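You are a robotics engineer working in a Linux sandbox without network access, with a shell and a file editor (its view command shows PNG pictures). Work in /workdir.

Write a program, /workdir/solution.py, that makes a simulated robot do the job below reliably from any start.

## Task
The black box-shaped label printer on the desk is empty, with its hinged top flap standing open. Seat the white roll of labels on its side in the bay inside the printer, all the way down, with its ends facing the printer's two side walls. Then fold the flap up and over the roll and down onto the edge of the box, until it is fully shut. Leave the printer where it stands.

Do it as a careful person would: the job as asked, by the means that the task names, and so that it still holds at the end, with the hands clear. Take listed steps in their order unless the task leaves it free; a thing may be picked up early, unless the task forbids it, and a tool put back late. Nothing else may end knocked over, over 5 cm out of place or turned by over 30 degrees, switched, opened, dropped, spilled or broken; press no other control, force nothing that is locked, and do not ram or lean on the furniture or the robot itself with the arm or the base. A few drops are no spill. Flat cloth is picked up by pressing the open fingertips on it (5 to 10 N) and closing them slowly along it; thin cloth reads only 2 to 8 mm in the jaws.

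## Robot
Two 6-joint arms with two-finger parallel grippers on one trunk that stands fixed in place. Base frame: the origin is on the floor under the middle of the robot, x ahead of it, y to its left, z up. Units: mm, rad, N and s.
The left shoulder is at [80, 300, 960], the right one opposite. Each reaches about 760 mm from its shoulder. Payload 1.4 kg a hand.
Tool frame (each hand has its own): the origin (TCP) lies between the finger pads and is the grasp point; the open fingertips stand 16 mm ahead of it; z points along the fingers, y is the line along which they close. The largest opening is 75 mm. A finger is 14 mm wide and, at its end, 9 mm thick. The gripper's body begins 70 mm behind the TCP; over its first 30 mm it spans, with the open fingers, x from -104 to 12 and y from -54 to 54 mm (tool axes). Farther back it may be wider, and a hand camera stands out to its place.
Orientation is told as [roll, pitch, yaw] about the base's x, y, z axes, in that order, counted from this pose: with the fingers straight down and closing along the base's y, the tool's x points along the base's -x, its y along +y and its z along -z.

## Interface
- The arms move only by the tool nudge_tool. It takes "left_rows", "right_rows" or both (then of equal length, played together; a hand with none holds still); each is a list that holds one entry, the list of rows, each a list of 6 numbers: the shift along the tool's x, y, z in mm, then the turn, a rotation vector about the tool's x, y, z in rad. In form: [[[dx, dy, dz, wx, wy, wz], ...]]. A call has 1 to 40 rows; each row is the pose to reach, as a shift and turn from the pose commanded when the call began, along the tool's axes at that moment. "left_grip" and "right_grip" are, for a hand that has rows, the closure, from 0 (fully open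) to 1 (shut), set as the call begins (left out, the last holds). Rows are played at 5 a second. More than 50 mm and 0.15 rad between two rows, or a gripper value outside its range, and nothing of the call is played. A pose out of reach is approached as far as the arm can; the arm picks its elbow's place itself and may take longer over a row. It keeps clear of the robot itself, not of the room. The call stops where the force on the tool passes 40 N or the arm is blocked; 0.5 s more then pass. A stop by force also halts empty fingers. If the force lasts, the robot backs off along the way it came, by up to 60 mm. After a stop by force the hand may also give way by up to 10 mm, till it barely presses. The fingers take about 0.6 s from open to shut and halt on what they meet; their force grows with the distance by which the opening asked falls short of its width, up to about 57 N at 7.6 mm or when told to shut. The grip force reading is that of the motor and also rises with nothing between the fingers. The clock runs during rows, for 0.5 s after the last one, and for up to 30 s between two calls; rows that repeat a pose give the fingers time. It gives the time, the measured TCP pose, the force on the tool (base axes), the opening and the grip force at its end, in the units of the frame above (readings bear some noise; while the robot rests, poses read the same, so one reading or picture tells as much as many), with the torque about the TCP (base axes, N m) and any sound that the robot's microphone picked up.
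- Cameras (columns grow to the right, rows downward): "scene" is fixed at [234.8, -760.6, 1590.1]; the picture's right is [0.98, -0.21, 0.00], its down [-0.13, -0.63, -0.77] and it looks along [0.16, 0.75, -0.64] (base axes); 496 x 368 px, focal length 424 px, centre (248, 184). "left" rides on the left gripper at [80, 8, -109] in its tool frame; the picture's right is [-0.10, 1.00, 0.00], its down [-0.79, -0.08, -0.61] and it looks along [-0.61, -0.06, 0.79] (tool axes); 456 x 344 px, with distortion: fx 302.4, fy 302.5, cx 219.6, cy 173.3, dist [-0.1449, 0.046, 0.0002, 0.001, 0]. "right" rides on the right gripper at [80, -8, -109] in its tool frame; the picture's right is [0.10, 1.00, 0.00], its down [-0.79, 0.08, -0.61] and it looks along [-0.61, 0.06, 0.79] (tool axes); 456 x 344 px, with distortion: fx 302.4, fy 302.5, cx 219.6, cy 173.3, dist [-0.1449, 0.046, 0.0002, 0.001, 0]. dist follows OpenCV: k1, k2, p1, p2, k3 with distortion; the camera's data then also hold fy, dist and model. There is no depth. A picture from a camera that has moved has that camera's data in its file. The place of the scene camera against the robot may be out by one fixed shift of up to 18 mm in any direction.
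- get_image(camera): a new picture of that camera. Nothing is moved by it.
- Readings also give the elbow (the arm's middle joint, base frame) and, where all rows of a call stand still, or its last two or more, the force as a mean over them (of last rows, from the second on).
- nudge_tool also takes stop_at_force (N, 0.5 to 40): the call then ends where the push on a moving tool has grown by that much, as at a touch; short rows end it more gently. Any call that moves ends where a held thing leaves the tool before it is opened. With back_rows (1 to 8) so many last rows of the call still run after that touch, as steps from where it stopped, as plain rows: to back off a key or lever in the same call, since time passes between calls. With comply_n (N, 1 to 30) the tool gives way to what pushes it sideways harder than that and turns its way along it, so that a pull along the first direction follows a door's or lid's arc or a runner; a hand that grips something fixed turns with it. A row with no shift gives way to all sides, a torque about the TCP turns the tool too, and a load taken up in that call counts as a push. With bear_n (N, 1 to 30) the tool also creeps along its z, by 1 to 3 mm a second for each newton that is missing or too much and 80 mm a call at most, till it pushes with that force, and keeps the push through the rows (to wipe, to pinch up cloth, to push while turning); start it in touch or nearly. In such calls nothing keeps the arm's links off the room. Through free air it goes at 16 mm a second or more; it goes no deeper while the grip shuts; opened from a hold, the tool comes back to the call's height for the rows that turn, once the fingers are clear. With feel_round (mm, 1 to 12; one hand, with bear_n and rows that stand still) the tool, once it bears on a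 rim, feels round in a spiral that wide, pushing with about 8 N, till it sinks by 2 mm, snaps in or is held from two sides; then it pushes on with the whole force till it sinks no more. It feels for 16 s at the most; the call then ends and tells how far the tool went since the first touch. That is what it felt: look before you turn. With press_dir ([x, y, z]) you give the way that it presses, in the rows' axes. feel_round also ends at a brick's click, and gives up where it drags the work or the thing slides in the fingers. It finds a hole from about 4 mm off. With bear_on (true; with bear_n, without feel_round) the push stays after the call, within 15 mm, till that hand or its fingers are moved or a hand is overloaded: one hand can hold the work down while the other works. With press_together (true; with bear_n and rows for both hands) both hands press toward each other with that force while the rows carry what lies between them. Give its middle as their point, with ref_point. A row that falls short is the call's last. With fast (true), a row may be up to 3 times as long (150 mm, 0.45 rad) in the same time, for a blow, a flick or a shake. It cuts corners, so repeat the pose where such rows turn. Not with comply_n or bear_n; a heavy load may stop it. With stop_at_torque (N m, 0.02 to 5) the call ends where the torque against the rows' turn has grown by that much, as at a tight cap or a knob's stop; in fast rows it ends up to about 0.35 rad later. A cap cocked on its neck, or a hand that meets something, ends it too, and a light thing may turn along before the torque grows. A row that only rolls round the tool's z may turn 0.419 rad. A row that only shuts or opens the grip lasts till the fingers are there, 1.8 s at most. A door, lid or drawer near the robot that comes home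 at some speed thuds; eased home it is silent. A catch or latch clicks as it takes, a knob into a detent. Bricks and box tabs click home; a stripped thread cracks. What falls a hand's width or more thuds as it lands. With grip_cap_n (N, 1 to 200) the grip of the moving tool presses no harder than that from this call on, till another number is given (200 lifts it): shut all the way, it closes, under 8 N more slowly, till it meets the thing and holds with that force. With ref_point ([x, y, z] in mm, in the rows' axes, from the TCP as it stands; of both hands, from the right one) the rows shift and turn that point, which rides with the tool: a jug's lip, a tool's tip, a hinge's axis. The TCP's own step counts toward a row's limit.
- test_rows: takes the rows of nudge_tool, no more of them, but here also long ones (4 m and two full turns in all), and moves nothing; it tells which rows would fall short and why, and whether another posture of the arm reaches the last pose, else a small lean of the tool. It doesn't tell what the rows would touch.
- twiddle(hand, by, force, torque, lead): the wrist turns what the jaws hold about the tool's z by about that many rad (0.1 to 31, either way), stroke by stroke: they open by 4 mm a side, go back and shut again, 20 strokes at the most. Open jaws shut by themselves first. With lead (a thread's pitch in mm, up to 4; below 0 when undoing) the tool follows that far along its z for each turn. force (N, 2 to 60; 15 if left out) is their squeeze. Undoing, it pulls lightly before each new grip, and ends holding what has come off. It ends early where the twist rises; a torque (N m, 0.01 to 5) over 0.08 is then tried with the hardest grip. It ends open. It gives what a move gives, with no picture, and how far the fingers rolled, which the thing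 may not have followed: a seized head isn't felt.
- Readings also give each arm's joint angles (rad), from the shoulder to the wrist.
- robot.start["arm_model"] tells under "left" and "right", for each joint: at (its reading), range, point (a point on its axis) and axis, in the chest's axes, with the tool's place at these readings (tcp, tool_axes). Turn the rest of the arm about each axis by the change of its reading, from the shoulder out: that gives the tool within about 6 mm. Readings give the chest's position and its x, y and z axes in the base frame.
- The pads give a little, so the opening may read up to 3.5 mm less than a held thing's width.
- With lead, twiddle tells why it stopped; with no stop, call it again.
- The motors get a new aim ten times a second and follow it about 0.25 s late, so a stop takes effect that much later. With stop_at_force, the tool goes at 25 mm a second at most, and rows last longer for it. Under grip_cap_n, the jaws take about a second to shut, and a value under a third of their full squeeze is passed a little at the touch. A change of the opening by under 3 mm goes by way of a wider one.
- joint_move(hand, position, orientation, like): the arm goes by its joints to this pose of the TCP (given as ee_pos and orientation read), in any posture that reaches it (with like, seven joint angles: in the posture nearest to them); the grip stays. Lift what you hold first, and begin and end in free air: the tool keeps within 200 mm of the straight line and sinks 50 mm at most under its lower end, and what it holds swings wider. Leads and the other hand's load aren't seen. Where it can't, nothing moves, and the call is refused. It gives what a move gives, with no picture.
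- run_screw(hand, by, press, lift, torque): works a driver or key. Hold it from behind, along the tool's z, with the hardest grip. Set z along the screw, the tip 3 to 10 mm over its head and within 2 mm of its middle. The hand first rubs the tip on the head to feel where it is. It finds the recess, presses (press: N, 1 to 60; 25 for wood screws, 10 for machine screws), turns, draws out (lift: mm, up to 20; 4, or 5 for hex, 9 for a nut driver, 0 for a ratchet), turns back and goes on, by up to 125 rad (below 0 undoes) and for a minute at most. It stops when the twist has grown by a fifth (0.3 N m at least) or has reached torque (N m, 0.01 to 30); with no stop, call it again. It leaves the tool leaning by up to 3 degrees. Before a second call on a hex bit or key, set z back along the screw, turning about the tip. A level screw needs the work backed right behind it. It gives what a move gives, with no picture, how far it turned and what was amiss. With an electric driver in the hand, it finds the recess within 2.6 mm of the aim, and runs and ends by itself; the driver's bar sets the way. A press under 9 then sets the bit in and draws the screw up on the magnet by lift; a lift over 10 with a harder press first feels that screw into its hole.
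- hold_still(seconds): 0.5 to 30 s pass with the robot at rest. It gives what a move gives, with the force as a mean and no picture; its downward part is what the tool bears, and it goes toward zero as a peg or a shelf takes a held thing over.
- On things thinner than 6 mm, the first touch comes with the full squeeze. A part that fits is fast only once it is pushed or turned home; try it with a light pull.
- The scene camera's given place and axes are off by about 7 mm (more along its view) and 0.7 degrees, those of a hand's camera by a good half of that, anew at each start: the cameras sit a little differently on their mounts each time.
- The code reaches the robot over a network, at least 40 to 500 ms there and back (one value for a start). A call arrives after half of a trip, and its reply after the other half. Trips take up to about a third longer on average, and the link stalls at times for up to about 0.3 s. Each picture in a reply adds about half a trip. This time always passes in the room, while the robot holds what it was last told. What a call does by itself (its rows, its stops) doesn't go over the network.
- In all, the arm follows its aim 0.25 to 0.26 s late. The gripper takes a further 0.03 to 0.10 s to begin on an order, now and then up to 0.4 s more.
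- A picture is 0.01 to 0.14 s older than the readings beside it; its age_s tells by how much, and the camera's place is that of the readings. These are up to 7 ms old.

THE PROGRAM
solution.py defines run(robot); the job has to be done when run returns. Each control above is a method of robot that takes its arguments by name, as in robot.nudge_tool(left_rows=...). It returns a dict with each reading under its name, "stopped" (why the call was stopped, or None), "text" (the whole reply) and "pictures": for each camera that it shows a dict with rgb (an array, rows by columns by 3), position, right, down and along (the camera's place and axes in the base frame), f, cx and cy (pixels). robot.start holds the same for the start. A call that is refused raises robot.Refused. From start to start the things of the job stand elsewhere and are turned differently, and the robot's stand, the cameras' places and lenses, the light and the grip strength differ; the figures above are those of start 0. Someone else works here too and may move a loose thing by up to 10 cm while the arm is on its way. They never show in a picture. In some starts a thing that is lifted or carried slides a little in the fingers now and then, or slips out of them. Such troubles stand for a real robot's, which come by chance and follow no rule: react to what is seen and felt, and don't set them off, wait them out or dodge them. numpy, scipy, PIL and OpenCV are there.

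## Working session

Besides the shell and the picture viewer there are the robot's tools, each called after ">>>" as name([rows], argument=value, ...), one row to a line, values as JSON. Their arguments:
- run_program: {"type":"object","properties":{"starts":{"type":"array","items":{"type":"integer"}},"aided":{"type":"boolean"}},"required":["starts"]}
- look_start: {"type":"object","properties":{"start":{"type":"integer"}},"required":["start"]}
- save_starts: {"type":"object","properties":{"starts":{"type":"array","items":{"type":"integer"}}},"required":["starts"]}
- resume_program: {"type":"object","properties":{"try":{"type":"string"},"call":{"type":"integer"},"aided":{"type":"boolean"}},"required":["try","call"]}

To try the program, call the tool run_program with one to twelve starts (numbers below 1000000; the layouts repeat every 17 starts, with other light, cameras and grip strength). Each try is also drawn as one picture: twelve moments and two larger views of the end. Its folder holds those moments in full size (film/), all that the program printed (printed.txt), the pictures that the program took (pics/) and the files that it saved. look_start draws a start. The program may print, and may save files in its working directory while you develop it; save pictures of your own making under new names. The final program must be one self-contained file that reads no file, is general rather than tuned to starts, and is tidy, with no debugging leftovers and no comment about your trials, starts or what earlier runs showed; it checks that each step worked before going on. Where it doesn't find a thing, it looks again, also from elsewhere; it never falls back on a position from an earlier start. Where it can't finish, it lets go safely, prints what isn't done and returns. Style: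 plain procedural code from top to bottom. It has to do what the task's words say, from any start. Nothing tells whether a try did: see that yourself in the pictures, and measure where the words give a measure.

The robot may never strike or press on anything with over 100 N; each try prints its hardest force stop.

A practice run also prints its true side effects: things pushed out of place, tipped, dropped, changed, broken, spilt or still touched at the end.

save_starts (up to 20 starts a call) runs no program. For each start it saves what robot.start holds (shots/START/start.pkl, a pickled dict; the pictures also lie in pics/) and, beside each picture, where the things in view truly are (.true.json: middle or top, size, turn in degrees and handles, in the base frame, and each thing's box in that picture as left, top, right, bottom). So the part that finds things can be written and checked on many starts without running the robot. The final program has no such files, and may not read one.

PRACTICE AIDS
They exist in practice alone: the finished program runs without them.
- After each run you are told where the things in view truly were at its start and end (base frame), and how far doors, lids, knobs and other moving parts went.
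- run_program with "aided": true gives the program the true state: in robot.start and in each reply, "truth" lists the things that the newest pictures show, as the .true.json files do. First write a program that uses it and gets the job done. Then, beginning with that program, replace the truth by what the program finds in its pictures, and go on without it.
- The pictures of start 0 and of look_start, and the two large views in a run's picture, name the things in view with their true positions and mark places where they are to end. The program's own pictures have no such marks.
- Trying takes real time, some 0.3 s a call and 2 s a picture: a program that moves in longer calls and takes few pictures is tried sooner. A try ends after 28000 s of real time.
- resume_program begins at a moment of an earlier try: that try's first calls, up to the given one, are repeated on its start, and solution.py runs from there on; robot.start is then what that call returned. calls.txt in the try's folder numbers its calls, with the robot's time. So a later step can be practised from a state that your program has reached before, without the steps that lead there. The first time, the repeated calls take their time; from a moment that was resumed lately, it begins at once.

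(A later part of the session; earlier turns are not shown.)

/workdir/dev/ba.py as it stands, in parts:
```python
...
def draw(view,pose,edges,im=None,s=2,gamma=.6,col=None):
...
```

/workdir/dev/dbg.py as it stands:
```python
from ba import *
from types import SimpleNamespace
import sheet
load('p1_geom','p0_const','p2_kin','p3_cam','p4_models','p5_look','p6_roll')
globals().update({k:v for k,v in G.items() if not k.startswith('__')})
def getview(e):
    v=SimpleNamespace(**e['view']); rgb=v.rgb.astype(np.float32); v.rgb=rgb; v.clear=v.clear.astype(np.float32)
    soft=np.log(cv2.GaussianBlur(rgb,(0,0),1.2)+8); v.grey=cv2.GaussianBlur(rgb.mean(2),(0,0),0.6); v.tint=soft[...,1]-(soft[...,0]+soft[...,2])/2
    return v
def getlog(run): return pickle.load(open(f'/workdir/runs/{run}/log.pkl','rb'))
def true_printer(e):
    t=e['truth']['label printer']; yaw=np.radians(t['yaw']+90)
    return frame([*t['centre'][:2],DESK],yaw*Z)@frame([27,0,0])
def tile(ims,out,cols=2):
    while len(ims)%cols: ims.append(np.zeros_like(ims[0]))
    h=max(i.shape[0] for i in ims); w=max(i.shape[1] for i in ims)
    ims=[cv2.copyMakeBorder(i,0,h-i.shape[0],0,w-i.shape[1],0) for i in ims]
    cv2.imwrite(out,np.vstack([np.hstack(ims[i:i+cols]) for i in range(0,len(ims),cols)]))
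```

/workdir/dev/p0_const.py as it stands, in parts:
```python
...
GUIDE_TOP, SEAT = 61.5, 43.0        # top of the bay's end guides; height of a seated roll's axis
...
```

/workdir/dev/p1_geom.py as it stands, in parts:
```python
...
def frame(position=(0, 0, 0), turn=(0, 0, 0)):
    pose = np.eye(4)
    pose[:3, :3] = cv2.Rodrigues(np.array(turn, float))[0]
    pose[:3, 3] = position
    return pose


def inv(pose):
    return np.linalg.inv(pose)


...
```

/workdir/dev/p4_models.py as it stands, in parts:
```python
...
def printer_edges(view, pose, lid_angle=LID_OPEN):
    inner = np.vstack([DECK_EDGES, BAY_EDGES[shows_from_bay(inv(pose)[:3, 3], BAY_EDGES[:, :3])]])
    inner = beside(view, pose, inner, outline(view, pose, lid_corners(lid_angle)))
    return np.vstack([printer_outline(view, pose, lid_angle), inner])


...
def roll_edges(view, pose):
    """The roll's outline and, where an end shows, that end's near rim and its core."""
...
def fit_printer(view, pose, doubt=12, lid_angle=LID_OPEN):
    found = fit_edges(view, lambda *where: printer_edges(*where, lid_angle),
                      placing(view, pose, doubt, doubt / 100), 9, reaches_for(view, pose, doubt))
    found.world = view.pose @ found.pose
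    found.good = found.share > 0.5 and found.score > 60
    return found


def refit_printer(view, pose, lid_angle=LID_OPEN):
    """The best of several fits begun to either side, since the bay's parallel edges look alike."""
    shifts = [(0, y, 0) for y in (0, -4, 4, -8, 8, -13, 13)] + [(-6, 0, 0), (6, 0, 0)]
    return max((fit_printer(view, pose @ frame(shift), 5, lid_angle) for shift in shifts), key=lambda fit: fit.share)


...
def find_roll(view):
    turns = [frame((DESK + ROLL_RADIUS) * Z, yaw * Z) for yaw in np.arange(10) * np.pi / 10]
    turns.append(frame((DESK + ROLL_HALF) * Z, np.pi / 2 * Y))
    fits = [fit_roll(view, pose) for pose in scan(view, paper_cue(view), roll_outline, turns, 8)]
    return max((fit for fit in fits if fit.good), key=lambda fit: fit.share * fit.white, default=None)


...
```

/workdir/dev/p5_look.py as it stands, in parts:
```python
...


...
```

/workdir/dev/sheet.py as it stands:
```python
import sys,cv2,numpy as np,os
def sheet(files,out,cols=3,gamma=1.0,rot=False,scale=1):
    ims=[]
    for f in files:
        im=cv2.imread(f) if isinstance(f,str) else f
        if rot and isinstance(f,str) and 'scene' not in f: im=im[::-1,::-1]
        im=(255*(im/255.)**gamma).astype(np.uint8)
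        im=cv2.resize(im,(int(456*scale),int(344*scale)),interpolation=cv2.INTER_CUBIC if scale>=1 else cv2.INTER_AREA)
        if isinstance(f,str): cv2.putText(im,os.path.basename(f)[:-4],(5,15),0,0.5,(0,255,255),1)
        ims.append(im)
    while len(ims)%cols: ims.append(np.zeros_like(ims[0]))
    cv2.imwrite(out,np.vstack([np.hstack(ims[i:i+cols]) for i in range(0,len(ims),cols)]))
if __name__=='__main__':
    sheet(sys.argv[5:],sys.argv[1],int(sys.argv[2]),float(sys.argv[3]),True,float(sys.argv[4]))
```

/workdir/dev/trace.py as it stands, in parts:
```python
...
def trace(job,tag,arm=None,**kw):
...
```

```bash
s=s.replace('''    return max((fit for fit in fits if fit.good), key=lambda fit: fit.share * fit.white, default=None)
''','''    return max((fit for fit in fits if fit.good), key=lambda fit: fit.share * fit.white, default=None)


def fit_roll_in(view, printer, pose, doubt):
    """Fit the roll where it lies in or on the printer, at any height and tilt."""
    def edges_of(view, in_camera):
        edges, local = roll_edges(view, in_camera), inv(printer) @ view.pose @ in_camera
        return edges[shows_from_bay(apply(inv(printer), view.pose[:3, 3]), apply(local, edges[:, :3]))]

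    def place(x):
        return inv(view.pose) @ pose @ frame(doubt * x[:3], doubt / 60 * np.append(0, x[3:]))
    found = fit_edges(view, edges_of, place, 5, reaches_for(view, pose, doubt))
    found.world = view.pose @ found.pose
    uv = pixels(view, apply(found.pose, ROLL[::4] * [0.6, 0.5, 0.5]))
    clear = sample(view.clear, uv)
    found.white = (sample(light_cue(view), uv) * clear).sum() / (clear.sum() + 1)
    found.shown = clear.mean()
    found.good = found.share > 0.55 and found.white > 0.75 and found.shown > 0.4
    return found


def light_cue(view):
    return np.clip(5 * view.grey / np.percentile(view.grey, 95) - 1.3, 0, 1).astype(np.float32)


def find_roll_in(view, printer):
    turns = [frame((DESK + height) * Z, yaw * Z) @ frame(turn=tilt * Y) for height in (60, 100)
             for yaw in np.arange(8) * np.pi / 8 for tilt in (0, -0.4, 0.4, -0.9, 0.9)]
    blocks = [apply(printer, [x, 0, 0]) * [1, 1, 0] for x in (0, -80)]
    fits = [fit_roll_in(view, printer, pose, 15) for pose in scan(view, light_cue(view), roll_outline, turns, 10, blocks)]
    return max((fit for fit in fits if fit.good), key=lambda fit: fit.share, default=None)
''')
open('p4_models.py','w').write(s)
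EOF
cat > p5_look.py <<'EOF'

# ---------------------------------------------------------------- looking

def look_scene(job):
    """A picture from the fixed camera, with the arms masked."""
    view = make_view(job.robot.get_image(camera="scene")["pictures"]["scene"])
    view.pose = job.scene_fix @ view.pose
    view.pivot, view.doubt = view.pose, (6, 0.012)
    for arm in job.arms:
        centres, radii = arm_balls(arm, joints_now(job, arm)[None])
        points = apply(inv(view.pose), centres[0])
        for uv, depth, radius in zip(pixels(view, points), points[:, 2], radii):
            if depth > 50:
                cv2.circle(view.clear, (int(uv[0]), int(uv[1])), int((radius + 8) * view.focal[0] / depth), 0, -1)
    trace(job, "look", None, view=view)
    return view


def look(job, arm):
    """A picture from the hand, with the camera's corrected pose and the fingers masked."""
    view = make_view(job.robot.get_image(camera=arm.name)["pictures"][arm.name])
    view.pivot = tool_pose(job, arm)
    view.pose = view.pivot @ arm.mount
    view.doubt = (3, 0.012) if arm.sightings else (5, 0.05)
    mask_fingers(view, arm.mount, job.reply[arm.name + "_grip_width"])
    trace(job, "look", arm, view=view)
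    return view


def without_roll(view, roll):
    """The view with a roll at this pose masked as well."""
    pose = inv(view.pose) @ roll
    mask = paint(view, [pixels(view, apply(pose, outline(view, pose, ROLL)))], 3)
    return SimpleNamespace(**{**vars(view), "clear": view.clear * mask})


def look_at(job, arm, point, distance, leans=(0, 0.15, 0.3, 0.45, 0.6, 0.8)):
    """Bring the hand to where its camera has the point in clear view, and take a picture. None if it can't."""
    heading = np.arctan2(*(point - apply(arm.chest, arm.points[0]))[1::-1])
    options, costs = [], []
    for turn in (0, -0.3, 0.3, -0.6, 0.6):
        for lean in leans:
            for scale in (1, 0.85, 1.2):
                hand = frame(turn=(heading + turn) * Z) @ frame(turn=-lean * Y) @ DOWNWARD
                seen = apply(hand @ arm.mount, scale * distance * unit(np.array([0, -0.2, 1])))
                if (point - seen)[2] > DESK + 135:
                    options.append([frame(point - seen) @ hand])
                    costs.append(abs(turn) + lean + 2 * abs(scale - 1))
    best = choose(job, arm, options, costs, 35) if options else None
    if best is None or not travel(job, arm, options[best][0]):
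        return None
    return look(job, arm)


def calibrate_mount(job, arm):
    """Find how the camera sits on the hand from the outline of the open fingers."""
    view = make_view(job.robot.get_image(camera=arm.name)["pictures"][arm.name])
    given = inv(read_pose(job.reply, arm.name)) @ view.pose
    edges = finger_edges(arm.name, 75.0)
    found = fit_edges(view, lambda *_: edges, lambda x: inv(frame(4 * x[:3]) @ given @ frame(turn=0.006 * x[3:])),
                      6, (24, 20, 14, 10, 6, 4, 3, 2))
    if found.share > max(arm.mount_share, 0.4):
        arm.mount, arm.mount_share = inv(found.pose), found.share
    trace(job, "mount", arm, share=found.share, x=found.x)
    return arm.mount_share > 0.75


def calibrate_joints(job):
    """Fit the joints' offsets and the printer's place to all that the hands have seen of the printer."""
    def errors(x):
        printer = frame([*x[:2], DESK], x[2] * Z)
        parts = [(x[:3] - job.printer_guess) / job.printer_doubt, x[3:] / np.tile(OFFSET_SPREAD, 2)]
        for arm, offsets in zip(job.arms, x[3:].reshape(2, 7)):
            for joints, seen in arm.sightings:
                parts.append(pose_errors((printer @ seen)[None], forward(arm, joints + offsets)[0])[0] / 2)
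        return np.concatenate(parts)
    x = least_squares(errors, np.append(job.printer_guess, np.zeros(14)), loss="soft_l1", x_scale="jac").x
    job.printer = frame([*x[:2], DESK], x[2] * Z)
    for arm, offsets in zip(job.arms, x[3:].reshape(2, 7)):
        arm.offsets = offsets
    trace(job, "calibrate", None, printer=x[:3], left=np.degrees(x[3:10]), right=np.degrees(x[10:]))


def on_desk(pose):
    return frame([*pose[:2, 3], DESK], yaw_of(pose) * Z)


def see_printer(job, view, doubt):
    """The printer's fit near its last known place, else anywhere in the picture, else None."""
    found = None if job.printer is None else fit_printer(view, job.printer, doubt, job.lid)
    if found is not None and found.good:
        found = refit_printer(view, found.world, job.lid)
    if found is None or not found.good or found.share < 0.62:
        fits = [fit for fit in (found, find_printer(view, job.lid)) if fit and fit.good]
        found = max(fits, key=lambda fit: fit.share, default=None)
    trace(job, "printer", None, fit=found)
    return found


def sight_printer(job, arm, view):
    """Find the printer in a hand's picture and use that to calibrate the arm."""
    found = view and see_printer(job, view, 30)
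    if not found:
        return False
    if job.printer is None or np.linalg.norm(found.world[:2, 3] - job.printer[:2, 3]) > 55:
        job.printer_guess = np.append(found.world[:2, 3], yaw_of(found.world))
        job.printer_doubt = np.array([25, 25, 0.1])
        for each in job.arms:
            each.sightings = []
    arm.sightings.append((joints_now(job, arm), inv(arm.mount @ found.pose)))
    calibrate_joints(job)
    return True


def locate_printer(job):
    """Find the printer, and calibrate both arms and the scene camera against it."""
    left = job.arms[0]
    in_scene = find_printer(look_scene(job))
    if in_scene:
        job.printer = on_desk(in_scene.world)
        job.printer_guess = np.append(job.printer[:2, 3], yaw_of(job.printer))
        job.printer_doubt = np.array([14, 14, 0.01])
    for y in (300, 120, -60):
        if job.printer is None and travel(job, left, frame([300, y, 1060], -0.3 * Y) @ DOWNWARD):
            sight_printer(job, left, look(job, left))
    if job.printer is None:
        return False
    for arm in 2 * job.arms:
        for distance, side in ((300, 0), (340, -40), (270, 40)):
            if len(arm.sightings) < 2:
                sight_printer(job, arm, look_at(job, arm, apply(job.printer, [side - 20, side, 55]), distance))
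        rest(job, arm)
    in_scene = see_printer(job, look_scene(job), 20)
    if in_scene:
        job.scene_fix = job.printer @ inv(in_scene.world)
    return bool(left.sightings)


def check_printer(job):
    """Take note if the scene camera shows that the printer no longer stands where it stood."""
    found = see_printer(job, look_scene(job), 12)
    if found and np.linalg.norm(found.world[:2, 3] - job.printer[:2, 3]) > 12:
        job.printer = on_desk(found.world)


def upright(roll):
    return abs(roll[2, 0]) > 0.8


def squared(roll):
    """The same roll with its frame's y level, and stood straight if it is on end."""
    if upright(roll):
        return frame(roll[:3, 3], np.pi / 2 * Y)
    return frame(roll[:3, 3], yaw_of(roll) * Z) @ frame(turn=-np.arcsin(roll[2, 0]) * Y)


def over_printer(job, roll):
    return box_distance(apply(inv(job.printer), roll[:3, 3])[:2], [BOX_FRONT, -BOX_HALF], [BOX_BACK, BOX_HALF]) < 15


def seated(job, roll):
    local = inv(job.printer) @ roll
    return bool(np.all(np.abs(local[:3, 3] - SEAT * Z) < [8, 8, 6]) and np.abs(local[::2, 0]).max() < 0.1)


def see_roll_in_printer(job, view):
    """The roll's pose if the picture shows it in or on the printer, else None. Also places the printer anew."""
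    expected = job.printer @ frame(SEAT * Z, np.pi / 2 * Z)
    printer = see_printer(job, without_roll(view, expected), 12)
    if printer is None:
        return None
    job.printer = on_desk(printer.world)
    found = fit_roll_in(view, printer.world, printer.world @ frame(SEAT * Z, np.pi / 2 * Z), 5)
    if not found.good or found.share < 0.7:
        fits = [fit for fit in (found, find_roll_in(view, printer.world)) if fit and fit.good]
        found = max(fits, key=lambda fit: fit.share, default=None)
    trace(job, "inside", None, fit=found, rel=found and inv(printer.world) @ found.world)
    if found is None or not over_printer(job, found.world):
        return None
    return squared(job.printer @ inv(printer.world) @ found.world)


def locate_roll(job):
    """Look for the roll: in the printer if it was last there, with the scene camera, then from the hands."""
    left = job.arms[0]
    last, job.roll = job.roll, None
    places = [(480, -150), (480, -350), (640, -150), (640, -350), (450, 0), (480, 350), (640, 350), (700, 100)]
    plan = ["scene"] + ([] if last is None else [last[:2, 3]]) + ["printer"] + places
    if last is not None and over_printer(job, last):
        plan.insert(0, "printer")
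    for step in plan:
        if isinstance(step, str) and step == "printer":
            rest(job, job.arms[1])
            view = look_at(job, left, apply(job.printer, [0, 0, 50]), 250, (-0.1, 0, 0.15, 0.3, 0.45))
            job.roll = view and see_roll_in_printer(job, view)
        else:
            if isinstance(step, str):
                for arm in job.arms:
                    rest(job, arm)
                view = look_scene(job)
            else:
                arm = job.arms[int(step[1] < job.printer[1, 3])]
                rest(job, job.arms[arm.side > 0])
                view = look_at(job, arm, np.append(step, DESK + ROLL_RADIUS), 340)
            found = view and find_roll(view)
            trace(job, "roll", None, fit=found)
            if found and not over_printer(job, found.world):
                job.roll = squared(found.world)
        if job.roll is not None:
            return True
    return False

EOF
sed -i 's/^def find_printer(view):/def find_printer(view, lid_angle=LID_OPEN):/; s/    fits = \[fit_printer(view, pose) for pose in scan(view, dark, printer_outline, turns, 6)\]/    poses = scan(view, dark, lambda *where: printer_outline(*where, lid_angle), turns, 6)\n    fits = [fit_printer(view, pose, 12, lid_angle) for pose in poses]/' p4_models.py
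cat > p6_roll.py <<'EOF'

# ---------------------------------------------------------------- handling the roll

def hand_on(roll, flip, lean, held=GRIP):
    """The tool's pose on the roll: flip turns the hand end for end, lean tips it about the roll's axis."""
    return roll @ frame(turn=lean * X) @ frame(turn=flip * np.pi * Z) @ DOWNWARD @ inv(held)


def in_bay(printer, height):
    return printer @ frame(height * Z, np.pi / 2 * Z)


def plan_grip(job, arm, tilts, near=None):
    """The best (flip, lean, held) for taking the roll with this hand, or None. Tilts slant the roll in the jaws."""
    leans = np.arange(24) * np.pi / 12 if upright(job.roll) else np.linspace(-0.48, 0.48, 13)
    grips = [(flip, lean, frame(GRIP[:3, 3], tilt * Y)) for flip in (0, 1) for lean in leans for tilt in tilts]
    options = [[backed(hand_on(job.roll, *grip), distance) for distance in (0, 62)] for grip in grips]
    costs = [np.arccos(-poses[0][2, 2]) + abs(grip[2][0, 2]) for poses, grip in zip(options, grips)]
    best = choose(job, arm, options, costs, 3, ("roll",), near)
    return None if best is None else grips[best]


def see_roll(job, arm, doubt):
    """Where the hand's camera sees the roll now, its x kept the way of job.roll's; None if it doesn't."""
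    view = look(job, arm)
    if over_printer(job, job.roll):
        found = fit_roll_in(view, job.printer, job.roll, min(doubt, 15))
    else:
        found = fit_roll(view, job.roll, doubt)
        if not found.good or found.share < 0.7:
            fits = [fit for fit in (found, find_roll(view)) if fit and fit.good]
            found = max(fits, key=lambda fit: fit.share, default=found)
    trace(job, "roll", arm, fit=found)
    if not found.good:
        return None
    return squared(found.world @ frame(turn=np.pi * Z * (found.world[:3, 0] @ job.roll[:3, 0] < 0)))


def see_held(job, arm, view):
    """Measure how the roll sits in the fingers. False if it isn't there."""
    fits = []
    for tilt in (0, -0.25, 0.25):
        def place(x):
            return inv(arm.mount) @ arm.held @ frame([8, 1, 6] * x[:3], [0, tilt + 0.12 * x[3], 0.03 * x[4]])
        fits.append(fit_edges(view, roll_edges, place, 5, (24, 17, 12, 8, 6, 4, 3, 2, 2), 500))
        if fits[-1].share > 0.7:
            break
    found = max(fits, key=lambda fit: fit.score)
    trace(job, "held", arm, fit=found, held=arm.mount @ found.pose)
    if found.share > 0.45:
        arm.held = arm.mount @ found.pose
    return found.share > 0.45


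def gripping(job, arm):
    return 62 < job.reply[arm.name + "_grip_width"] < 73.5


def line_up(job, arm, grip):
    """Steer the open hand to just over the roll. The pose to grip it in, or None if it has gone elsewhere."""
    above = [backed(hand_on(job.roll, *grip), distance) for distance in (110, 90, 75, 62)]
    start = choose(job, arm, [[pose] for pose in above], range(4), 3, ("roll",))
    if start is None or not travel(job, arm, above[start]):
        return None
    doubt = 30
    for _ in range(7):
        seen = see_roll(job, arm, doubt)
        if seen is None:
            return None
        moved = np.linalg.norm(seen[:3, 3] - job.roll[:3, 3])
        turned = np.arccos(min(seen[:3, 0] @ job.roll[:3, 0], 1))
        job.roll, doubt = seen, 10
        if moved > 35 or turned > 0.3:
            job.roll_known = True
            return None
        goal = hand_on(seen, *grip)
        off = inv(goal) @ tool_pose(job, arm)
        if abs(off[1, 3]) < 1.6 and abs(off[0, 3]) < 4 and off[2, 3] > -70 and moved < 8:
            return goal
        if not settle(job, arm, backed(goal, 56), 1.4):
            return None
    return goal if abs(off[1, 3]) < 4 and moved < 8 else None


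def pick_up(job, arm, grip):
    """Take the roll up, steering by the hand's camera. False, with the hand open and clear, if that failed."""
    job.roll_known = False
    goal = line_up(job, arm, grip)
    if goal is None:
        return False
    arm.held = grip[2]
    if move(job, arm, backed(goal, 28), 12) and move(job, arm, goal, 12) and settle(job, arm, goal, 2.5):
        if see_held(job, arm, look(job, arm)) and np.all(np.abs(arm.held[:3, 3] - GRIP[:3, 3]) < [12, 8, 6]):
            set_grip(job, arm, 1.0)
            height = DESK + 128 - goal[2, 3] if over_printer(job, job.roll) else 30
            if gripping(job, arm) and move(job, arm, raised(tool_pose(job, arm), max(height, 30)), 10):
                if gripping(job, arm) and see_held(job, arm, look(job, arm)):
                    return True
    let_go(job, arm)
    return False


def let_go(job, arm, distance=65):
    """Open the fingers and draw them back along their length."""
    job.roll, job.roll_known = squared(tool_pose(job, arm) @ arm.held), False
    set_grip(job, arm, 0.0)
    arm.held = None
    start = tool_pose(job, arm)
    for part in (0.4, 1):
        move(job, arm, backed(start, part * distance), 12)


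def plan_staging(job, arm):
    """A spot beside the printer where this hand can lay the roll and the left one can take it, and how to lay it."""
    spots = [job.printer @ frame([x, y, ROLL_RADIUS], yaw * Z) for x in (-80, -55, -30) for y in (-150, -180, -210)
             for yaw in np.arange(12) * np.pi / 12]
    grips = [(flip, lean) for flip in (0, 1) for lean in np.linspace(-0.4, 0.4, 9)]
    hands = (arm, arm.held, 65), (job.arms[0], GRIP, 90)
    costs = []
    for hand, held, top in hands:
        poses = [backed(hand_on(spot, *grip, held), back) for spot in spots for grip in grips for back in (0, top)]
        room = solve_joints(hand, poses)[1].reshape(len(spots), len(grips), 2).min(2)
        costs.append(np.where(room > 0.08, np.abs(grips)[:, 1] + 2 * np.maximum(0.25 - room, 0), np.inf))
    total = costs[0].min(1) + 1.5 * costs[1].min(1)
    for index in np.argsort(total)[:np.isfinite(total).sum()]:
        poses = [hand_on(spots[index], *grips[cost[index].argmin()], held) for cost, (_, held, _) in zip(costs, hands)]
        if all(clearance(job, hand, solve_joints(hand, pose)[0], ("desk", "arm", "roll"))[0] > 18
               for pose, (hand, _, _) in zip(poses, hands)):
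            return poses[0] @ arm.held
    return None


def set_down(job, arm, spot):
    """Lay the held roll on the desk, in the pose spot if there is one and a way to it, and let go."""
    if spot is None or not carry(job, arm, raised(spot, 25) @ inv(arm.held)):
        spot = tool_pose(job, arm) @ arm.held
        spot = raised(spot, DESK + ROLL_RADIUS + (ROLL_HALF - 10) * abs(spot[2, 0]) - spot[2, 3])
    if gripping(job, arm) and not over_printer(job, spot):
        see_held(job, arm, look(job, arm))
        settle(job, arm, raised(spot, 12) @ inv(arm.held), 2.5)
        move(job, arm, raised(spot, -3) @ inv(arm.held), 5)
    let_go(job, arm)


def plan_seating(job, arm):
    """How to hold the hand on the way down into the bay: its flip, and its lean at each of BAY_HEIGHTS."""
    plans = [(flip, low + extra * np.array([1, 0.6, 0.3, 0]))
             for flip in (0, 1) for low in np.arange(0.06, 0.25, 0.04) for extra in (0, 0.05, 0.1, 0.15)]
    options = [[hand_on(in_bay(job.printer, height), flip, -lean, arm.held) for height, lean in zip(BAY_HEIGHTS, leans)]
               for flip, leans in plans]
    costs = [3 * abs(leans[3] - 0.13) + leans[0] - leans[3] for _, leans in plans]
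    best = choose(job, arm, options, costs, 5, ("box",))
    trace(job, "plan", arm, plan=None if best is None else plans[best])
    return None if best is None else plans[best]


def see_bay(job, arm, printer):
    """The printer's pose from one picture, which also tells how the roll sits in the fingers. None if it can't."""
    view = look(job, arm)
    if not gripping(job, arm) or not see_held(job, arm, view):
        return None
    view = without_roll(view, view.pivot @ arm.held)
    view.doubt = (2, 0.008)
    found = refit_printer(view, printer)
    trace(job, "bay", arm, fit=found, rel=inv(found.world) @ view.pivot @ arm.held)
    return found.world if found.share > 0.48 and found.score > 40 else None


def seat_roll(job, arm):
    """Line the held roll up over the bay and lower it between the guides. False if it isn't down there."""
    check_printer(job)
    plan = plan_seating(job, arm)
    if plan is None:
        return False

    def over(printer, height):
        return hand_on(in_bay(printer, height), plan[0], -np.interp(-height, -BAY_HEIGHTS, plan[1]), arm.held)

    printer, inside = job.printer, False
    if not carry(job, arm, over(printer, BAY_HEIGHTS[0])):
        return False
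    for _ in range(14):
        printer = see_bay(job, arm, printer)
        if printer is None:
            break
        off = inv(in_bay(printer, 0)) @ tool_pose(job, arm) @ arm.held
        along, across, height = np.abs(off[:3, 3])
        level = np.abs(off[1:3, 0]).max()
        inside = height < 91 and along < 4 and level < 0.06
        if inside:
            break
        if along < 1.3 and across < 3.5 and height < 108 and level < 0.025:
            move(job, arm, over(printer, min(height - 12, 86)), 6)
        else:
            if height < 99:
                move(job, arm, raised(tool_pose(job, arm), 104 - height), 8)
            settle(job, arm, over(printer, 103), 0.9)
    if not inside:
        if gripping(job, arm):
            move(job, arm, over(job.printer, BAY_HEIGHTS[0]), 10, afresh=True)
        return False
    job.printer = on_desk(printer)
    for height in (70, 58, BAY_HEIGHTS[-1]):
        if not move(job, arm, over(printer, height), 7):
            break
    return True


def load_roll(job):
    """Go on until the roll is seen seated in the bay. Returns what is amiss, or None."""
    left, right = job.arms
    for _ in range(14):
        if not job.roll_known and not locate_roll(job):
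            return "the roll was not found"
        if seated(job, job.roll):
            return None
        bay_joints = solve_joints(left, hand_on(in_bay(job.printer, BAY_HEIGHTS[0]), 0, -0.2))[0]
        grip = None if upright(job.roll) else plan_grip(job, left, (0,), bay_joints)
        if grip:
            rest(job, right)
            if pick_up(job, left, grip):
                if seat_roll(job, left) or not gripping(job, left):
                    let_go(job, left, 75)
                else:
                    set_down(job, left, plan_staging(job, left))
            continue
        for arm, other in ((right, left), (left, right)):
            rest(job, other)
            grip = plan_grip(job, arm, (-0.75, 0.75) if upright(job.roll) else np.linspace(-0.45, 0.45, 7))
            if grip:
                if pick_up(job, arm, grip):
                    set_down(job, arm, plan_staging(job, arm))
                break
        else:
            return "the roll lies where neither hand can take it"
    return "the roll could not be seated"

EOF
cat > p7_lid.py <<'EOF'

# ---------------------------------------------------------------- shutting the lid

def fit_lid(view, printer):
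    """The lid's angle that explains the picture best, with its fit."""
    fits = {degrees: fit_printer(view, printer, 6, np.radians(degrees)) for degrees in (0, 4, 8, *range(12, 101, 8))}
    best = max(fits, key=lambda degrees: fits[degrees].share)
    trace(None, "lidfit", None, shares={k: round(f.share, 2) for k, f in fits.items() if f.share > fits[best].share - 0.12})
    return np.radians(best), fits[best]


def see_lid(job):
    """Measure the lid's angle from the right hand, else from the left one or the scene. False if none shows it."""
    for arm in (job.arms[1], job.arms[0], None):
        for other in job.arms:
            if other is not arm:
                rest(job, other)
        view = look_at(job, arm, apply(job.printer, [-20, 0, 90]), 380, (0.3, 0.45, 0.6, 0.8)) if arm else look_scene(job)
        if view is None:
            continue
        angle, found = fit_lid(view, job.printer)
        if found.good:
            job.lid = angle
            return True
    return False


def straddling(job, angle, flip, lean, gap, depth):
    """The tool's pose with the lid's front edge between the open fingers, gap from the upper one, depth behind the TCP."""
    edge = apply(lid_frame(angle), LID_EDGE)
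    turn = frame(turn=-lean * Y) @ frame(turn=(0.5 + flip) * np.pi * Z) @ DOWNWARD
    return job.printer @ frame(edge) @ turn @ frame([0, (37.5 - gap) * (1 - 2 * flip), depth])


def pull_lid(job, arm):
    """Hook the upper finger over the lid's edge and draw the lid over the roll, till it is half shut."""
    angles = np.linspace(job.lid, LID_HALF_SHUT, 8)
    options, costs = [], []
    for flip in (0, 1):
        for extra in (0, 0.08, -0.08, 0.16):
            leans = extra + np.interp(angles, np.radians([40, 90]), [1.22, 0.9])
            options.append([straddling(job, angles[0], flip, leans[0] + 0.05, 28, -60),
                            straddling(job, angles[0], flip, leans[0], 22, 33),
                            *[straddling(job, angle, flip, lean, 8, 30) for angle, lean in zip(angles[1:], leans[1:])],
                            straddling(job, angles[-1], flip, leans[-1], 25, -50)])
            costs.append(abs(extra))
    best = choose(job, arm, options, costs, 10, ("lid",))
    if best is None:
        return
    before, hooked, *arc, after = options[best]
    if travel(job, arm, before) and move(job, arm, hooked, 12):
        follow(job, arm, solve_joints(arm, arc)[0], 10)
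        job.lid = LID_HALF_SHUT
    move(job, arm, after if job.lid == LID_HALF_SHUT else before, 12, afresh=True)


def pressing(job, angle, heading, lean, gap=0):
    """The tool's pose with the shut fingertips gap over the lid's flat top."""
    spot = apply(lid_frame(angle), [-115, 0, LID_PROFILE[3][1] + gap])
    return job.printer @ frame(spot, heading * Z) @ frame(turn=-lean * Y) @ DOWNWARD @ frame(-16 * Z)


def press_lid(job, arm):
    """Follow the lid down with the fingertips on its top, and press it home."""
    angles = np.linspace(job.lid + 0.2, 0, 8)
    heading = np.arctan2(*(job.printer[:3, 3] - apply(arm.chest, arm.points[0]))[1::-1]) - yaw_of(job.printer)
    extras = (0, 0.1, 0.2, 0.3)
    options = [[pressing(job, angles[0], heading, 0.15 + extra + 0.35 * angles[0], 15),
                *[pressing(job, angle, heading, 0.15 + extra + 0.35 * angle) for angle in angles[1:]],
                pressing(job, 0, heading, 0.15 + extra, 45)] for extra in extras]
    best = choose(job, arm, options, extras, 10, ("lid",))
    if best is None or not travel(job, arm, options[best][0]):
        return
    set_grip(job, arm, 1.0)
    *arc, home, after = options[best][1:]
    if follow(job, arm, solve_joints(arm, arc + [home])[0], 7):
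        move(job, arm, raised(home, -8), 4)
    move(job, arm, after, 10, afresh=True)
    set_grip(job, arm, 0.0)
    job.lid = 0.0


def shut_lid(job):
    """Go on until the lid is seen shut. Returns what is amiss, or None."""
    left, right = job.arms
    for _ in range(7):
        rest(job, right)
        if job.lid > np.radians(62):
            pull_lid(job, left)
        else:
            press_lid(job, left)
        if not see_lid(job):
            return "the lid could not be seen"
        if job.lid == 0:
            return None
    return "the lid is not fully shut"

EOF
cat > p9_run.py <<'EOF'

# ---------------------------------------------------------------- the job

def get_ready(job):
    """Lift the hands out of the way and calibrate their cameras."""
    for arm in job.arms:
        take_aim(job, arm)
        move(job, arm, raised(tool_pose(job, arm), 60))
        rest(job, arm)
        for y in (340, 220, 420):
            if calibrate_mount(job, arm):
                break
            travel(job, arm, frame([340, arm.side * y, 1030], -0.2 * Y) @ DOWNWARD)
        rest(job, arm)


def run(robot):
    job = SimpleNamespace(robot=robot, reply=robot.start, printer=None, lid=LID_OPEN, roll=None, roll_known=False,
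                          scene_fix=np.eye(4), arms=[make_arm(robot.start, hand) for hand in ("left", "right")])
    get_ready(job)
    amiss = "the printer was not found" if not locate_printer(job) else load_roll(job) or shut_lid(job)
    for arm in job.arms:
        rest(job, arm)
    print("Not done: " + amiss if amiss else "Done: the roll is seated and the lid is shut.")

EOF
cat >> p0_const.py <<'EOF'
BAY_HEIGHTS = np.array([128, 103, 78, 54])    # of the roll's axis on its way into the bay; it is let go at the last
LID_EDGE, LID_HALF_SHUT = [-181, 0, 7], np.radians(42)

EOF
python3 - <<'EOF'
s=open('trace.py').read()
s=s.replace("    r=job.reply; t=","    job=job or _TR['job']; _TR['job']=job\n    r=job.reply; t=")
open('trace.py','w').write(s)
EOF
sh build.sh; grep -n "^def \(raised\|backed\|rest_pose\)" ../solution.py
```

```text
44:def raised(pose, height):
48:def backed(pose, distance):
```

>>> run_program(starts=[3,4], aided=true)

```text
start 3: the program ran to its end; ended at 160 s after 93 calls; force stops 0; side effects: none; picture: runs/009_start3/film.png
truly, at the start (base frame, mm): label roll middle [546.0, -181.0, 785.0], turned -61.0 degrees; label printer roll bay top [535.0, 80.0, 758.0], turned -90.0 degrees; label printer lid middle [643.0, 80.0, 906.0], turned to 100.0 degrees (shut 0.0, open 100.0); label printer middle [508.0, 80.0, 787.0], turned -90.0 degrees; middle desk drawer middle [500.0, 175.0, 654.0], slid to 0.0 (shut 0.0, open 320.0); right desk drawer middle [500.0, -454.0, 654.0], slid to 0.0 (shut 0.0, open 320.0); number pad clear key middle [724.0, 391.0, 761.0], slid to -0.0 (shut 0.0, open 2.0); number pad plus key middle [744.0, 362.0, 761.0], slid to -0.0 (shut 0.0, open 2.0); mouse middle [760.0, 240.0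, 766.0], turned -90.0 degrees; number pad dot key middle [744.0, 381.0, 761.0], slid to -0.0 (shut 0.0, open 2.0); whiteboard eraser middle [710.0, 125.0, 764.0], turned -66.0 degrees; stapler arm middle [766.0, -261.0, 791.0], turned to -0.0 degrees (shut 0.0, open 9.0); right arrow key middle [724.0, 456.0, 761.0], slid to -0.0 (shut 0.0, open 2.0); notebook middle [720.0, -460.0, 756.0], turned -99.0 degrees; number pad zero key middle [744.0, 410.0, 761.0], slid to -0.0 (shut 0.0, open 2.0); down arrow key middle [724.0, 476.0, 761.0], slid to -0.0 (shut 0.0, open 2.0)
truly, at the end (base frame, mm): label roll middle [540.0, 80.0, 793.0], turned 90.0 degrees; label printer lid middle [643.0, 80.0, 906.0], turned to 100.0 degrees (shut 0.0, open 100.0); label feed button middle [418.0, 52.0, 790.0], slid to -0.0 (shut 0.0, open 2.0); label printer middle [508.0, 80.0, 787.0], turned -90.0 degrees; right desk drawer middle [500.0, -454.0, 654.0], slid to 0.0 (shut 0.0, open 320.0); middle desk drawer middle [500.0, 175.0, 654.0], slid to 0.0 (shut 0.0, open 320.0)
truly, parts that move: label printer lid turns from 0 (shut) to 100 (open) degrees: 100 at the start, 100 to 100 on the way, 100 at the end; middle desk drawer slides from 0 (shut) to 320 (open) mm: 0 at the start, 0 to 0 on the way, 0 at the end; right desk drawer slides from 0 (shut) to 320 (open) mm: 0 at the start, 0 to 0 on the way, 0 at the end; number pad clear key slides from 0 (shut) to 2 (open) mm: -0 at the start, -0 to -0 on the way, -0 at the end; number pad plus key slides from 0 (shut) to 2 (open) mm: -0 at the start, -0 to -0 on the way, -0 at the end; number pad dot key slides from 0 (shut) to 2 (open) mm: -0 at the start, -0 to -0 on the way, -0 at the end; stapler arm turns from 0 (shut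) to 9 (open) degrees: -0 at the start, -0 to -0 on the way, -0 at the end; right arrow key slides from 0 (shut) to 2 (open) mm: -0 at the start, -0 to -0 on the way, -0 at the end
Not done: the roll lies where neither hand can take it

start 4: the program ran to its end; ended at 458 s after 192 calls; force stops 0; side effects: none; picture: runs/009_start4/film.png
truly, at the start (base frame, mm): label roll middle [601.0, -143.0, 785.0], turned 117.0 degrees; label printer roll bay top [585.0, 130.0, 758.0], turned -90.0 degrees; label printer lid middle [693.0, 130.0, 906.0], turned to 100.0 degrees (shut 0.0, open 100.0); label feed button middle [468.0, 102.0, 790.0], slid to -0.0 (shut 0.0, open 2.0); label printer middle [558.0, 130.0, 787.0], turned -90.0 degrees; middle desk drawer middle [550.0, 225.0, 654.0], slid to 0.0 (shut 0.0, open 320.0); right desk drawer middle [550.0, -404.0, 654.0], slid to 0.0 (shut 0.0, open 320.0); whiteboard eraser middle [760.0, 175.0, 764.0], turned -66.0 degrees; rubber stamp middle [700.0, -550.0, 789.0], turned -55.0 degrees; notebook middle [770.0, -410.0, 756.0], turned -99.0 degrees; label printer cord middle [732.0, 79.0, 760.0]; stapler arm middle [816.0, -211.0, 791.0], turned to -0.0 degrees (shut 0.0, open 9.0)
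truly, at the end (base frame, mm): label roll middle [581.0, 121.0, 793.0], turned 94.0 degrees; label printer lid middle [675.0, 130.0, 912.0], turned to 90.4 degrees (shut 0.0, open 100.0); label feed button middle [466.0, 88.0, 790.0], slid to -0.0 (shut 0.0, open 2.0); label printer middle [555.0, 122.0, 787.0], turned -86.0 degrees; right desk drawer middle [550.0, -404.0, 654.0], slid to 0.0 (shut 0.0, open 320.0); middle desk drawer middle [550.0, 225.0, 654.0], slid to 0.0 (shut 0.0, open 320.0)
truly, parts that move: label printer lid turns from 0 (shut) to 100 (open) degrees: 100 at the start, 43.3 to 100 on the way, 90.4 at the end; label feed button slides from 0 (shut) to 2 (open) mm: -0 at the start, -0 to -0 on the way, -0 at the end; middle desk drawer slides from 0 (shut) to 320 (open) mm: 0 at the start, 0 to 0 on the way, 0 at the end; right desk drawer slides from 0 (shut) to 320 (open) mm: 0 at the start, 0 to 0 on the way, 0 at the end; stapler arm turns from 0 (shut) to 9 (open) degrees: -0 at the start, -0 to -0 on the way, -0 at the end; number pad clear key slides from 0 (shut) to 2 (open) mm: -0 at the start, -0 to -0 on the way, -0 at the end; right mouse button slides from 0 (shut) to 1 (open) mm: -0 at the start, -0 to -0 on the way, -0 at the end; left mouse button slides from 0 (shut) to 1 (open) mm: -0 at the start, -0 to -0 on the way, -0 at the end
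Not done: the lid is not fully shut
```

```bash
cd /workdir; cat > dev/tr.sh <<'EOF'
#!/bin/sh
# usage: tr.sh run from to [all]
awk -v a=$2 -v b=$3 '{n=substr($2,2)+0; if(n>=a&&n<=b) print}' /workdir/runs/$1/trace.txt | sed 's/stops so far: [0-9]*//; s/np.int64(\([0-9]*\))/\1/g; s/np.float[0-9]*(\([0-9.]*\))/\1/g; s/\.0,/,/g; s/\.0\]/]/g; s/^ *[0-9.]* //' | { if [ -n "$4" ]; then cat; else grep -v ' play .*\] *$'; fi; } | cut -c1-210
EOF
chmod +x dev/tr.sh; dev/tr.sh 009_start3 20 100
```

```text
#20 look - pic5 TRUE roll [546, -181, 785] -61.0 0 prn [508, 80, 787] -90.0 lid 100.0
#20 printer - fit=[sh 0.83 n 426 (540.3 83.9 744.5 yaw 0.3 up -0.3)]
#21 look - pic6 TRUE roll [546, -181, 785] -61.0 0 prn [508, 80, 787] -90.0 lid 100.0
#21 roll - fit=[sh 0.88 n 134 wh 0.89 shown 1.00 (540.9 -176.7 781.4 yaw 118.4 up -0.1)]
#23 look r pic7 TRUE roll [546, -181, 785] -61.0 0 prn [508, 80, 787] -90.0 lid 100.0
#23 roll r fit=[sh 0.88 n 123 wh 0.89 shown 1.00 (545.9 -179.4 780.5 yaw 119.4 up -0.3)]
#27 look r pic8 TRUE roll [546, -181, 785] -61.0 0 prn [508, 80, 787] -90.0 lid 100.0
#27 roll r fit=[sh 0.88 n 131 wh 0.94 shown 1.00 (545.8 -181.5 781.0 yaw 119.1 up -0.4)]
#30 look r pic9 TRUE roll [546, -181, 785] -61.0 0 prn [508, 80, 787] -90.0 lid 100.0
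#30 held r fit=[sh 0.85 n 93] held=(-5.9 -1.1 2.5 yaw 0.0 up 0.3)
#33 look r pic10 TRUE roll [543, -182, 805] -61.0 1 prn [508, 80, 787] -90.0 lid 100.0
#33 held r fit=[sh 0.80 n 87] held=(-5.8 0.0 2.5 yaw 0.2 up 0.2)
#33 carry r levels=[0, 0, 0, 0, 0, 0, 0, 0, 0, 0, 0, 0, 0, 0, 0] needed=14.13 gap=17.13
#36 look r pic11 TRUE roll [456, -103, 811] -151.0 1 prn [508, 80, 787] -90.0 lid 100.0
#36 held r fit=[sh 0.80 n 88] held=(-5.9 0.1 2.4 yaw -0.1 up 0.3)
#44 look - pic12 TRUE roll [456, -98, 785] -151.0 3 prn [508, 80, 787] -90.0 lid 100.0
#44 roll - fit=[sh 0.80 n 133 wh 0.78 shown 1.00 (450.8 -94.6 782.2 yaw 30.0 up -0.0)]
#46 look l pic13 TRUE roll [456, -98, 785] -151.0 3 prn [508, 80, 787] -90.0 lid 100.0
#46 roll l fit=[sh 0.67 n 131 wh 0.91 shown 1.00 (453.4 -104.2 788.7 yaw 30.0 up 0.4)]
#51 look l pic14 TRUE roll [456, -98, 785] -151.0 3 prn [508, 80, 787] -90.0 lid 100.0
#51 roll l fit=[sh 0.71 n 131 wh 0.92 shown 1.00 (453.0 -105.3 789.9 yaw 30.1 up 0.4)]
#56 look l pic15 TRUE roll [456, -98, 785] -151.0 3 prn [508, 80, 787] -90.0 lid 100.0
#56 roll l fit=[sh 0.73 n 131 wh 0.91 shown 1.00 (452.9 -105.2 790.4 yaw 30.1 up 0.4)]
#59 look l pic16 TRUE roll [455, -97, 785] -150.0 9 prn [508, 80, 787] -90.0 lid 100.0
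#59 held l fit=[sh 0.63 n 101] held=(-3.2 1.6 5.5 yaw -0.1 up -0.4)
#62 look l pic17 TRUE roll [450, -94, 796] -150.0 7 prn [508, 80, 787] -90.0 lid 100.0
#62 held l fit=[sh 0.68 n 95] held=(-3.7 0.1 5.9 yaw -0.1 up -0.2)
#63 look - pic18 TRUE roll [450, -94, 796] -150.0 7 prn [508, 80, 787] -90.0 lid 100.0
#63 printer - fit=[sh 0.85 n 349 (531.6 82.1 749.1 yaw 0.3 up 0.1)]
#63 plan l plan=(1, array([0.19 , 0.17 , 0.155, 0.14 ]))
#63 carry l levels=[0, 1, 1, 4, 5, 6, 6, 6, 6, 6, 5, 5, 5, 5, 5] needed=12.85 gap=14.33
#66 look l pic19 TRUE roll [528, 85, 858] 90.0 16 prn [508, 80, 787] -90.0 lid 100.0
#66 held l fit=[sh 0.91 n 97] held=(-3.0 -0.1 7.4 yaw 0.0 up -0.9)
#66 bay l fit=[sh 0.67 n 158 (532.4 79.1 751.5 yaw 1.1 up -0.3)] rel=(-7.5 4.6 110.2 yaw 89.2 up 1.2)
#71 look l pic20 TRUE roll [537, 80, 858] 90.0 17 prn [508, 80, 787] -90.0 lid 100.0
#71 held l fit=[sh 0.91 n 97] held=(-3.1 -0.1 7.4 yaw -0.0 up -0.9)
#71 bay l fit=[sh 0.68 n 156 (532.5 79.6 751.2 yaw 1.1 up -0.3)] rel=(1.6 -0.5 110.7 yaw 90.3 up -0.7)
#76 look l pic21 TRUE roll [536, 82, 850] 91.0 16 prn [508, 80, 787] -90.0 lid 100.0
#76 held l fit=[sh 0.90 n 97] held=(-3.0 -0.1 7.4 yaw -0.0 up -0.9)
#76 bay l fit=[sh 0.65 n 154 (530.9 76.6 751.0 yaw 0.9 up -0.5)] rel=(0.6 1.7 103.4 yaw 90.5 up 0.0)
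#81 look l pic22 TRUE roll [534, 80, 848] 90.0 16 prn [508, 80, 787] -90.0 lid 100.0
#81 held l fit=[sh 0.89 n 97] held=(-3.0 -0.1 7.4 yaw -0.0 up -0.9)
#81 bay l fit=[sh 0.68 n 150 (531.7 78.2 750.8 yaw 0.9 up -0.6)] rel=(-0.6 -0.6 102.2 yaw 89.8 up 0.1)
#83 look l pic23 TRUE roll [534, 81, 834] 90.0 15 prn [508, 80, 787] -90.0 lid 100.0
#83 held l fit=[sh 0.81 n 97] held=(-3.0 -0.2 7.2 yaw 0.0 up -0.8)
#83 bay l fit=[sh 0.68 n 125 (533.1 79.0 752.4 yaw 1.2 up -0.1)] rel=(-1.8 0.1 84.7 yaw 89.5 up -0.0)
#91 look l pic24 TRUE roll [540, 80, 793] 90.0 12 prn [508, 80, 787] -90.0 lid 100.0
#91 printer - fit=[sh 0.77 n 226 (531.0 80.6 749.0 yaw 0.3 up -0.6)]
#91 inside - fit=None rel=None
#93 look - pic25 TRUE roll [540, 80, 793] 90.0 12 prn [508, 80, 787] -90.0 lid 100.0
#93 roll - fit=[sh 0.71 n 97 wh 0.72 shown 0.85 (744.1 585.7 783.5 yaw 89.7 up -0.1)]
```

```bash
cd /workdir; dev/tr.sh 009_start4 40 130
```

```text
#46 look r pic15 TRUE roll [642, -205, 785] 122.0 27 prn [558, 130, 787] -90.0 lid 100.0
#46 held r fit=[sh 0.86 n 57] held=(-1.5 -2.5 1.3 yaw -0.1 up 9.0)
#49 look r pic16 TRUE roll [601, -218, 789] 121.0 20 prn [558, 130, 787] -90.0 lid 100.0
#49 held r fit=[sh 0.85 n 45] held=(0.8 -0.0 -5.8 yaw -0.0 up 8.8)
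#49 carry r levels=[1, 1, 1, 1, 1, 1, 1, 1, 1, 0, 0, 0, 0, 0, 0] needed=16 gap=20.62
#53 look r pic17 TRUE roll [488, -36, 792] -76.0 9 prn [558, 130, 787] -90.0 lid 100.0
#53 held r fit=[sh 0.81 n 45] held=(0.8 0.1 -5.6 yaw -0.2 up 8.2)
#63 look - pic18 TRUE roll [507, -22, 785] -76.0 10 prn [558, 130, 787] -90.0 lid 100.0
#63 roll - fit=[sh 0.78 n 133 wh 0.89 shown 1.00 (514.0 -15.0 781.7 yaw 105.7 up 0.1)]
#65 look l pic19 TRUE roll [507, -22, 785] -76.0 10 prn [558, 130, 787] -90.0 lid 100.0
#65 roll l fit=[sh 0.84 n 132 wh 0.89 shown 1.00 (512.5 -17.2 787.0 yaw 105.9 up -0.6)]
#70 look l pic20 TRUE roll [507, -22, 785] -76.0 10 prn [558, 130, 787] -90.0 lid 100.0
#70 roll l fit=[sh 0.85 n 131 wh 0.94 shown 1.00 (512.8 -15.0 786.6 yaw 106.0 up -0.8)]
#73 look l pic21 TRUE roll [507, -22, 785] -76.0 10 prn [558, 130, 787] -90.0 lid 100.0
#73 roll l fit=[sh 0.84 n 131 wh 0.92 shown 1.00 (513.4 -15.3 787.6 yaw 106.1 up -0.8)]
#78 look l pic22 TRUE roll [507, -23, 785] -75.0 9 prn [558, 130, 787] -90.0 lid 100.0
#78 held l fit=[sh 0.76 n 101] held=(-5.3 -1.5 8.2 yaw -0.1 up -0.3)
#81 look l pic23 TRUE roll [504, -21, 800] -75.0 11 prn [558, 130, 787] -90.0 lid 100.0
#81 held l fit=[sh 0.75 n 95] held=(-5.4 -0.1 8.7 yaw -0.0 up -0.0)
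#82 look - pic24 TRUE roll [504, -21, 800] -75.0 11 prn [558, 130, 787] -90.0 lid 100.0
#82 printer - fit=[sh 0.82 n 517 (587.9 141.3 750.0 yaw 1.2 up -0.0)]
#82 plan l plan=(0, array([0.19 , 0.17 , 0.155, 0.14 ]))
#82 carry l levels=[2, 5, 5, 5, 5, 5, 5, 5, 5, 5, 5, 5, 5, 5, 5] needed=12.85 gap=14.43
#86 look l pic25 TRUE roll [582, 134, 877] 90.0 39 prn [558, 130, 787] -90.0 lid 100.0
#86 held l fit=[sh 0.88 n 96] held=(-5.2 0.0 9.4 yaw 0.0 up -0.4)
#86 bay l fit=[sh 0.78 n 174 (589.4 141.1 749.5 yaw 1.8 up 0.1)] rel=(-3.8 5.2 126.2 yaw -90.5 up -0.5)
#91 look l pic26 TRUE roll [586, 131, 855] 90.0 38 prn [558, 130, 787] -90.0 lid 100.0
#91 held l fit=[sh 0.88 n 96] held=(-5.2 0.0 9.5 yaw -0.0 up -0.3)
#91 bay l fit=[sh 0.70 n 170 (589.3 140.3 750.3 yaw 1.6 up -0.1)] rel=(0.8 2.5 105.2 yaw -89.7 up 0.0)
#96 look l pic27 TRUE roll [576, 133, 835] 90.0 36 prn [558, 130, 787] -90.0 lid 100.0
#96 held l fit=[sh 0.83 n 96] held=(-5.2 0.0 9.3 yaw -0.1 up -0.2)
#96 bay l fit=[sh 0.64 n 152 (588.5 139.3 749.1 yaw 1.6 up -0.3)] rel=(-9.1 4.5 85.7 yaw -89.8 up -1.1)
#99 look l pic28 TRUE roll [585, 130, 852] 90.0 37 prn [558, 130, 787] -90.0 lid 100.0
#99 held l fit=[sh 0.87 n 96] held=(-5.2 0.0 9.4 yaw -0.0 up -0.3)
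#99 bay l fit=[sh 0.67 n 158 (588.5 138.3 749.7 yaw 1.4 up -0.3)] rel=(-0.5 1.2 102.6 yaw -89.7 up -0.2)
#101 look l pic29 TRUE roll [584, 130, 831] 90.0 37 prn [558, 130, 787] -90.0 lid 100.0
#101 held l fit=[sh 0.81 n 96] held=(-5.2 0.0 9.3 yaw -0.1 up -0.2)
#101 bay l fit=[sh 0.65 n 132 (588.1 138.5 748.9 yaw 1.5 up -0.3)] rel=(-1.5 0.8 81.6 yaw -90.4 up -0.3)
#109 look l pic30 TRUE roll [585, 128, 793] 90.0 39 prn [558, 130, 787] -90.0 lid 100.0
#109 printer - fit=[sh 0.85 n 186 (588.5 139.2 750.3 yaw 1.3 up 0.6)]
#109 inside - fit=[sh 0.95 n 64 wh 0.96 shown 1.00 (589.9 136.2 794.0 yaw 91.7 up 0.5)] rel=(1.7 -2.9 43.7 yaw 90.4 up 0.4)
#116 look r pic31 TRUE roll [585, 128, 793] 90.0 39 prn [558, 130, 787] -90.0 lid 43.3
#116 lidfit - shares={0: 0.59, 4: 0.62, 8: 0.65, 12: 0.61, 20: 0.56, 28: 0.59, 36: 0.54, 44: 0.64, 52: 0.54, 60: 0.54, 68: 0.54, 76: 0.54, 84: 0.54, 92: 0.54, 100: 0.54}
#128 look r pic32 TRUE roll [581, 121, 793] 94.0 39 prn [555, 122, 787] -86.0 lid 70.0
#128 lidfit - shares={4: 0.34, 68: 0.44, 76: 0.35, 84: 0.32, 92: 0.36, 100: 0.37}
```

```bash
cd /workdir; dev/tr.sh 009_start4 86 101 all | grep play; cat > /tmp/a.py <<'EOF'
import sys; sys.path.insert(0,'/workdir/dev')
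from dbg import *
ims=[]
e=getlog('009_start3')[24]; v=getview(e)
ex=e['printer']@frame(SEAT*Z,np.pi/2*Z); p=refit_printer(without_roll(v,ex),e['printer'])
f=fit_roll_in(v,p.world,p.world@frame(SEAT*Z,np.pi/2*Z),5); print(f.share,f.white,f.shown,f.seen,(inv(p.world)@f.world)[:3,3])
ims.append(draw(v,f.pose,roll_edges(v,f.pose),s=1)[::-1,::-1])
e=getlog('009_start3')[25]; v=getview(e); f=find_roll(v); ims.append(draw(v,f.pose,roll_edges(v,f.pose),s=1,gamma=1))
L=getlog('009_start4')
for i,a in ((31,44),(32,70)):
    e=L[i]; v=getview(e); f=fit_printer(v,e['printer'],6,np.radians(a)); ims.append(draw(v,f.pose,printer_edges(v,f.pose,np.radians(a)),s=1)[::-1,::-1])
ims=[cv2.resize(i,None,fx=1.3,fy=1.3) for i in ims]
tile(ims,'/tmp/a.png')
EOF
python3 /tmp/a.py
```

```text
#87 play l (588.8 134.9 865.2 yaw -88.4 up -0.9) F [-4.1, 1.8, -2] w 68.5 lag [-1, 1, -21, -9, -15, 7] 
#88 play l (587.7 136.3 860.6 yaw -87.9 up -0.7) F [-8.2, 1.3, -3.4] w 68.5 lag [-3, -5, -11, -9, -11, 5] 
#89 play l (587.0 134.7 856.5 yaw -88.3 up -0.9) F [9, -2.7, -1.1] w 68.5 lag [0, -33, -7, -10, -2, -2] 
#90 play l (588.8 136.3 864.8 yaw -88.1 up -0.9) F [-3, 0.6, -3.5] w 68.5 lag [-1, -35, -3, -15, -4, -1] 
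#92 play l (582.6 136.2 852.9 yaw -88.6 up -1.7) F [0.8, -0.5, -1.9] w 68.5 lag [3, 8, -32, 6, 0, 0] 
#93 play l (586.3 134.5 861.0 yaw -88.1 up -1.1) F [-9, 3, -4] w 68.5 lag [3, -15, -35, 0, -8, 3] 
#94 play l (590.0 133.2 862.1 yaw -88.3 up -0.8) F [7.4, -2.4, -1.5] w 68.5 lag [2, -15, -38, 1, -11, -6] 
#95 play l (578.8 137.2 843.9 yaw -88.2 up -2.0) F [-5.4, 1.8, -3.5] w 68.5 lag [-2, 6, -48, 15, -3, 2] 
#97 play l (583.5 137.2 869.8 yaw -88.1 up -1.6) F [-8.1, 1.9, -3.1] w 68.5 lag [1, 5, -30, 7, -1, 3] 
#98 play l (587.2 133.0 861.6 yaw -88.3 up -1.1) F [4.2, -1.8, -1.8] w 68.5 lag [4, -28, 5, -22, -11, 3] 
#100 play l (585.8 132.9 839.6 yaw -88.9 up -1.2) F [3.4, -0.9, -1.7] w 68.5 lag [5, -2, -21, -5, -13, 0] 
0.5772365391417132 0.9313602 1.0 68 [ 0.85  1.69 46.35]
```

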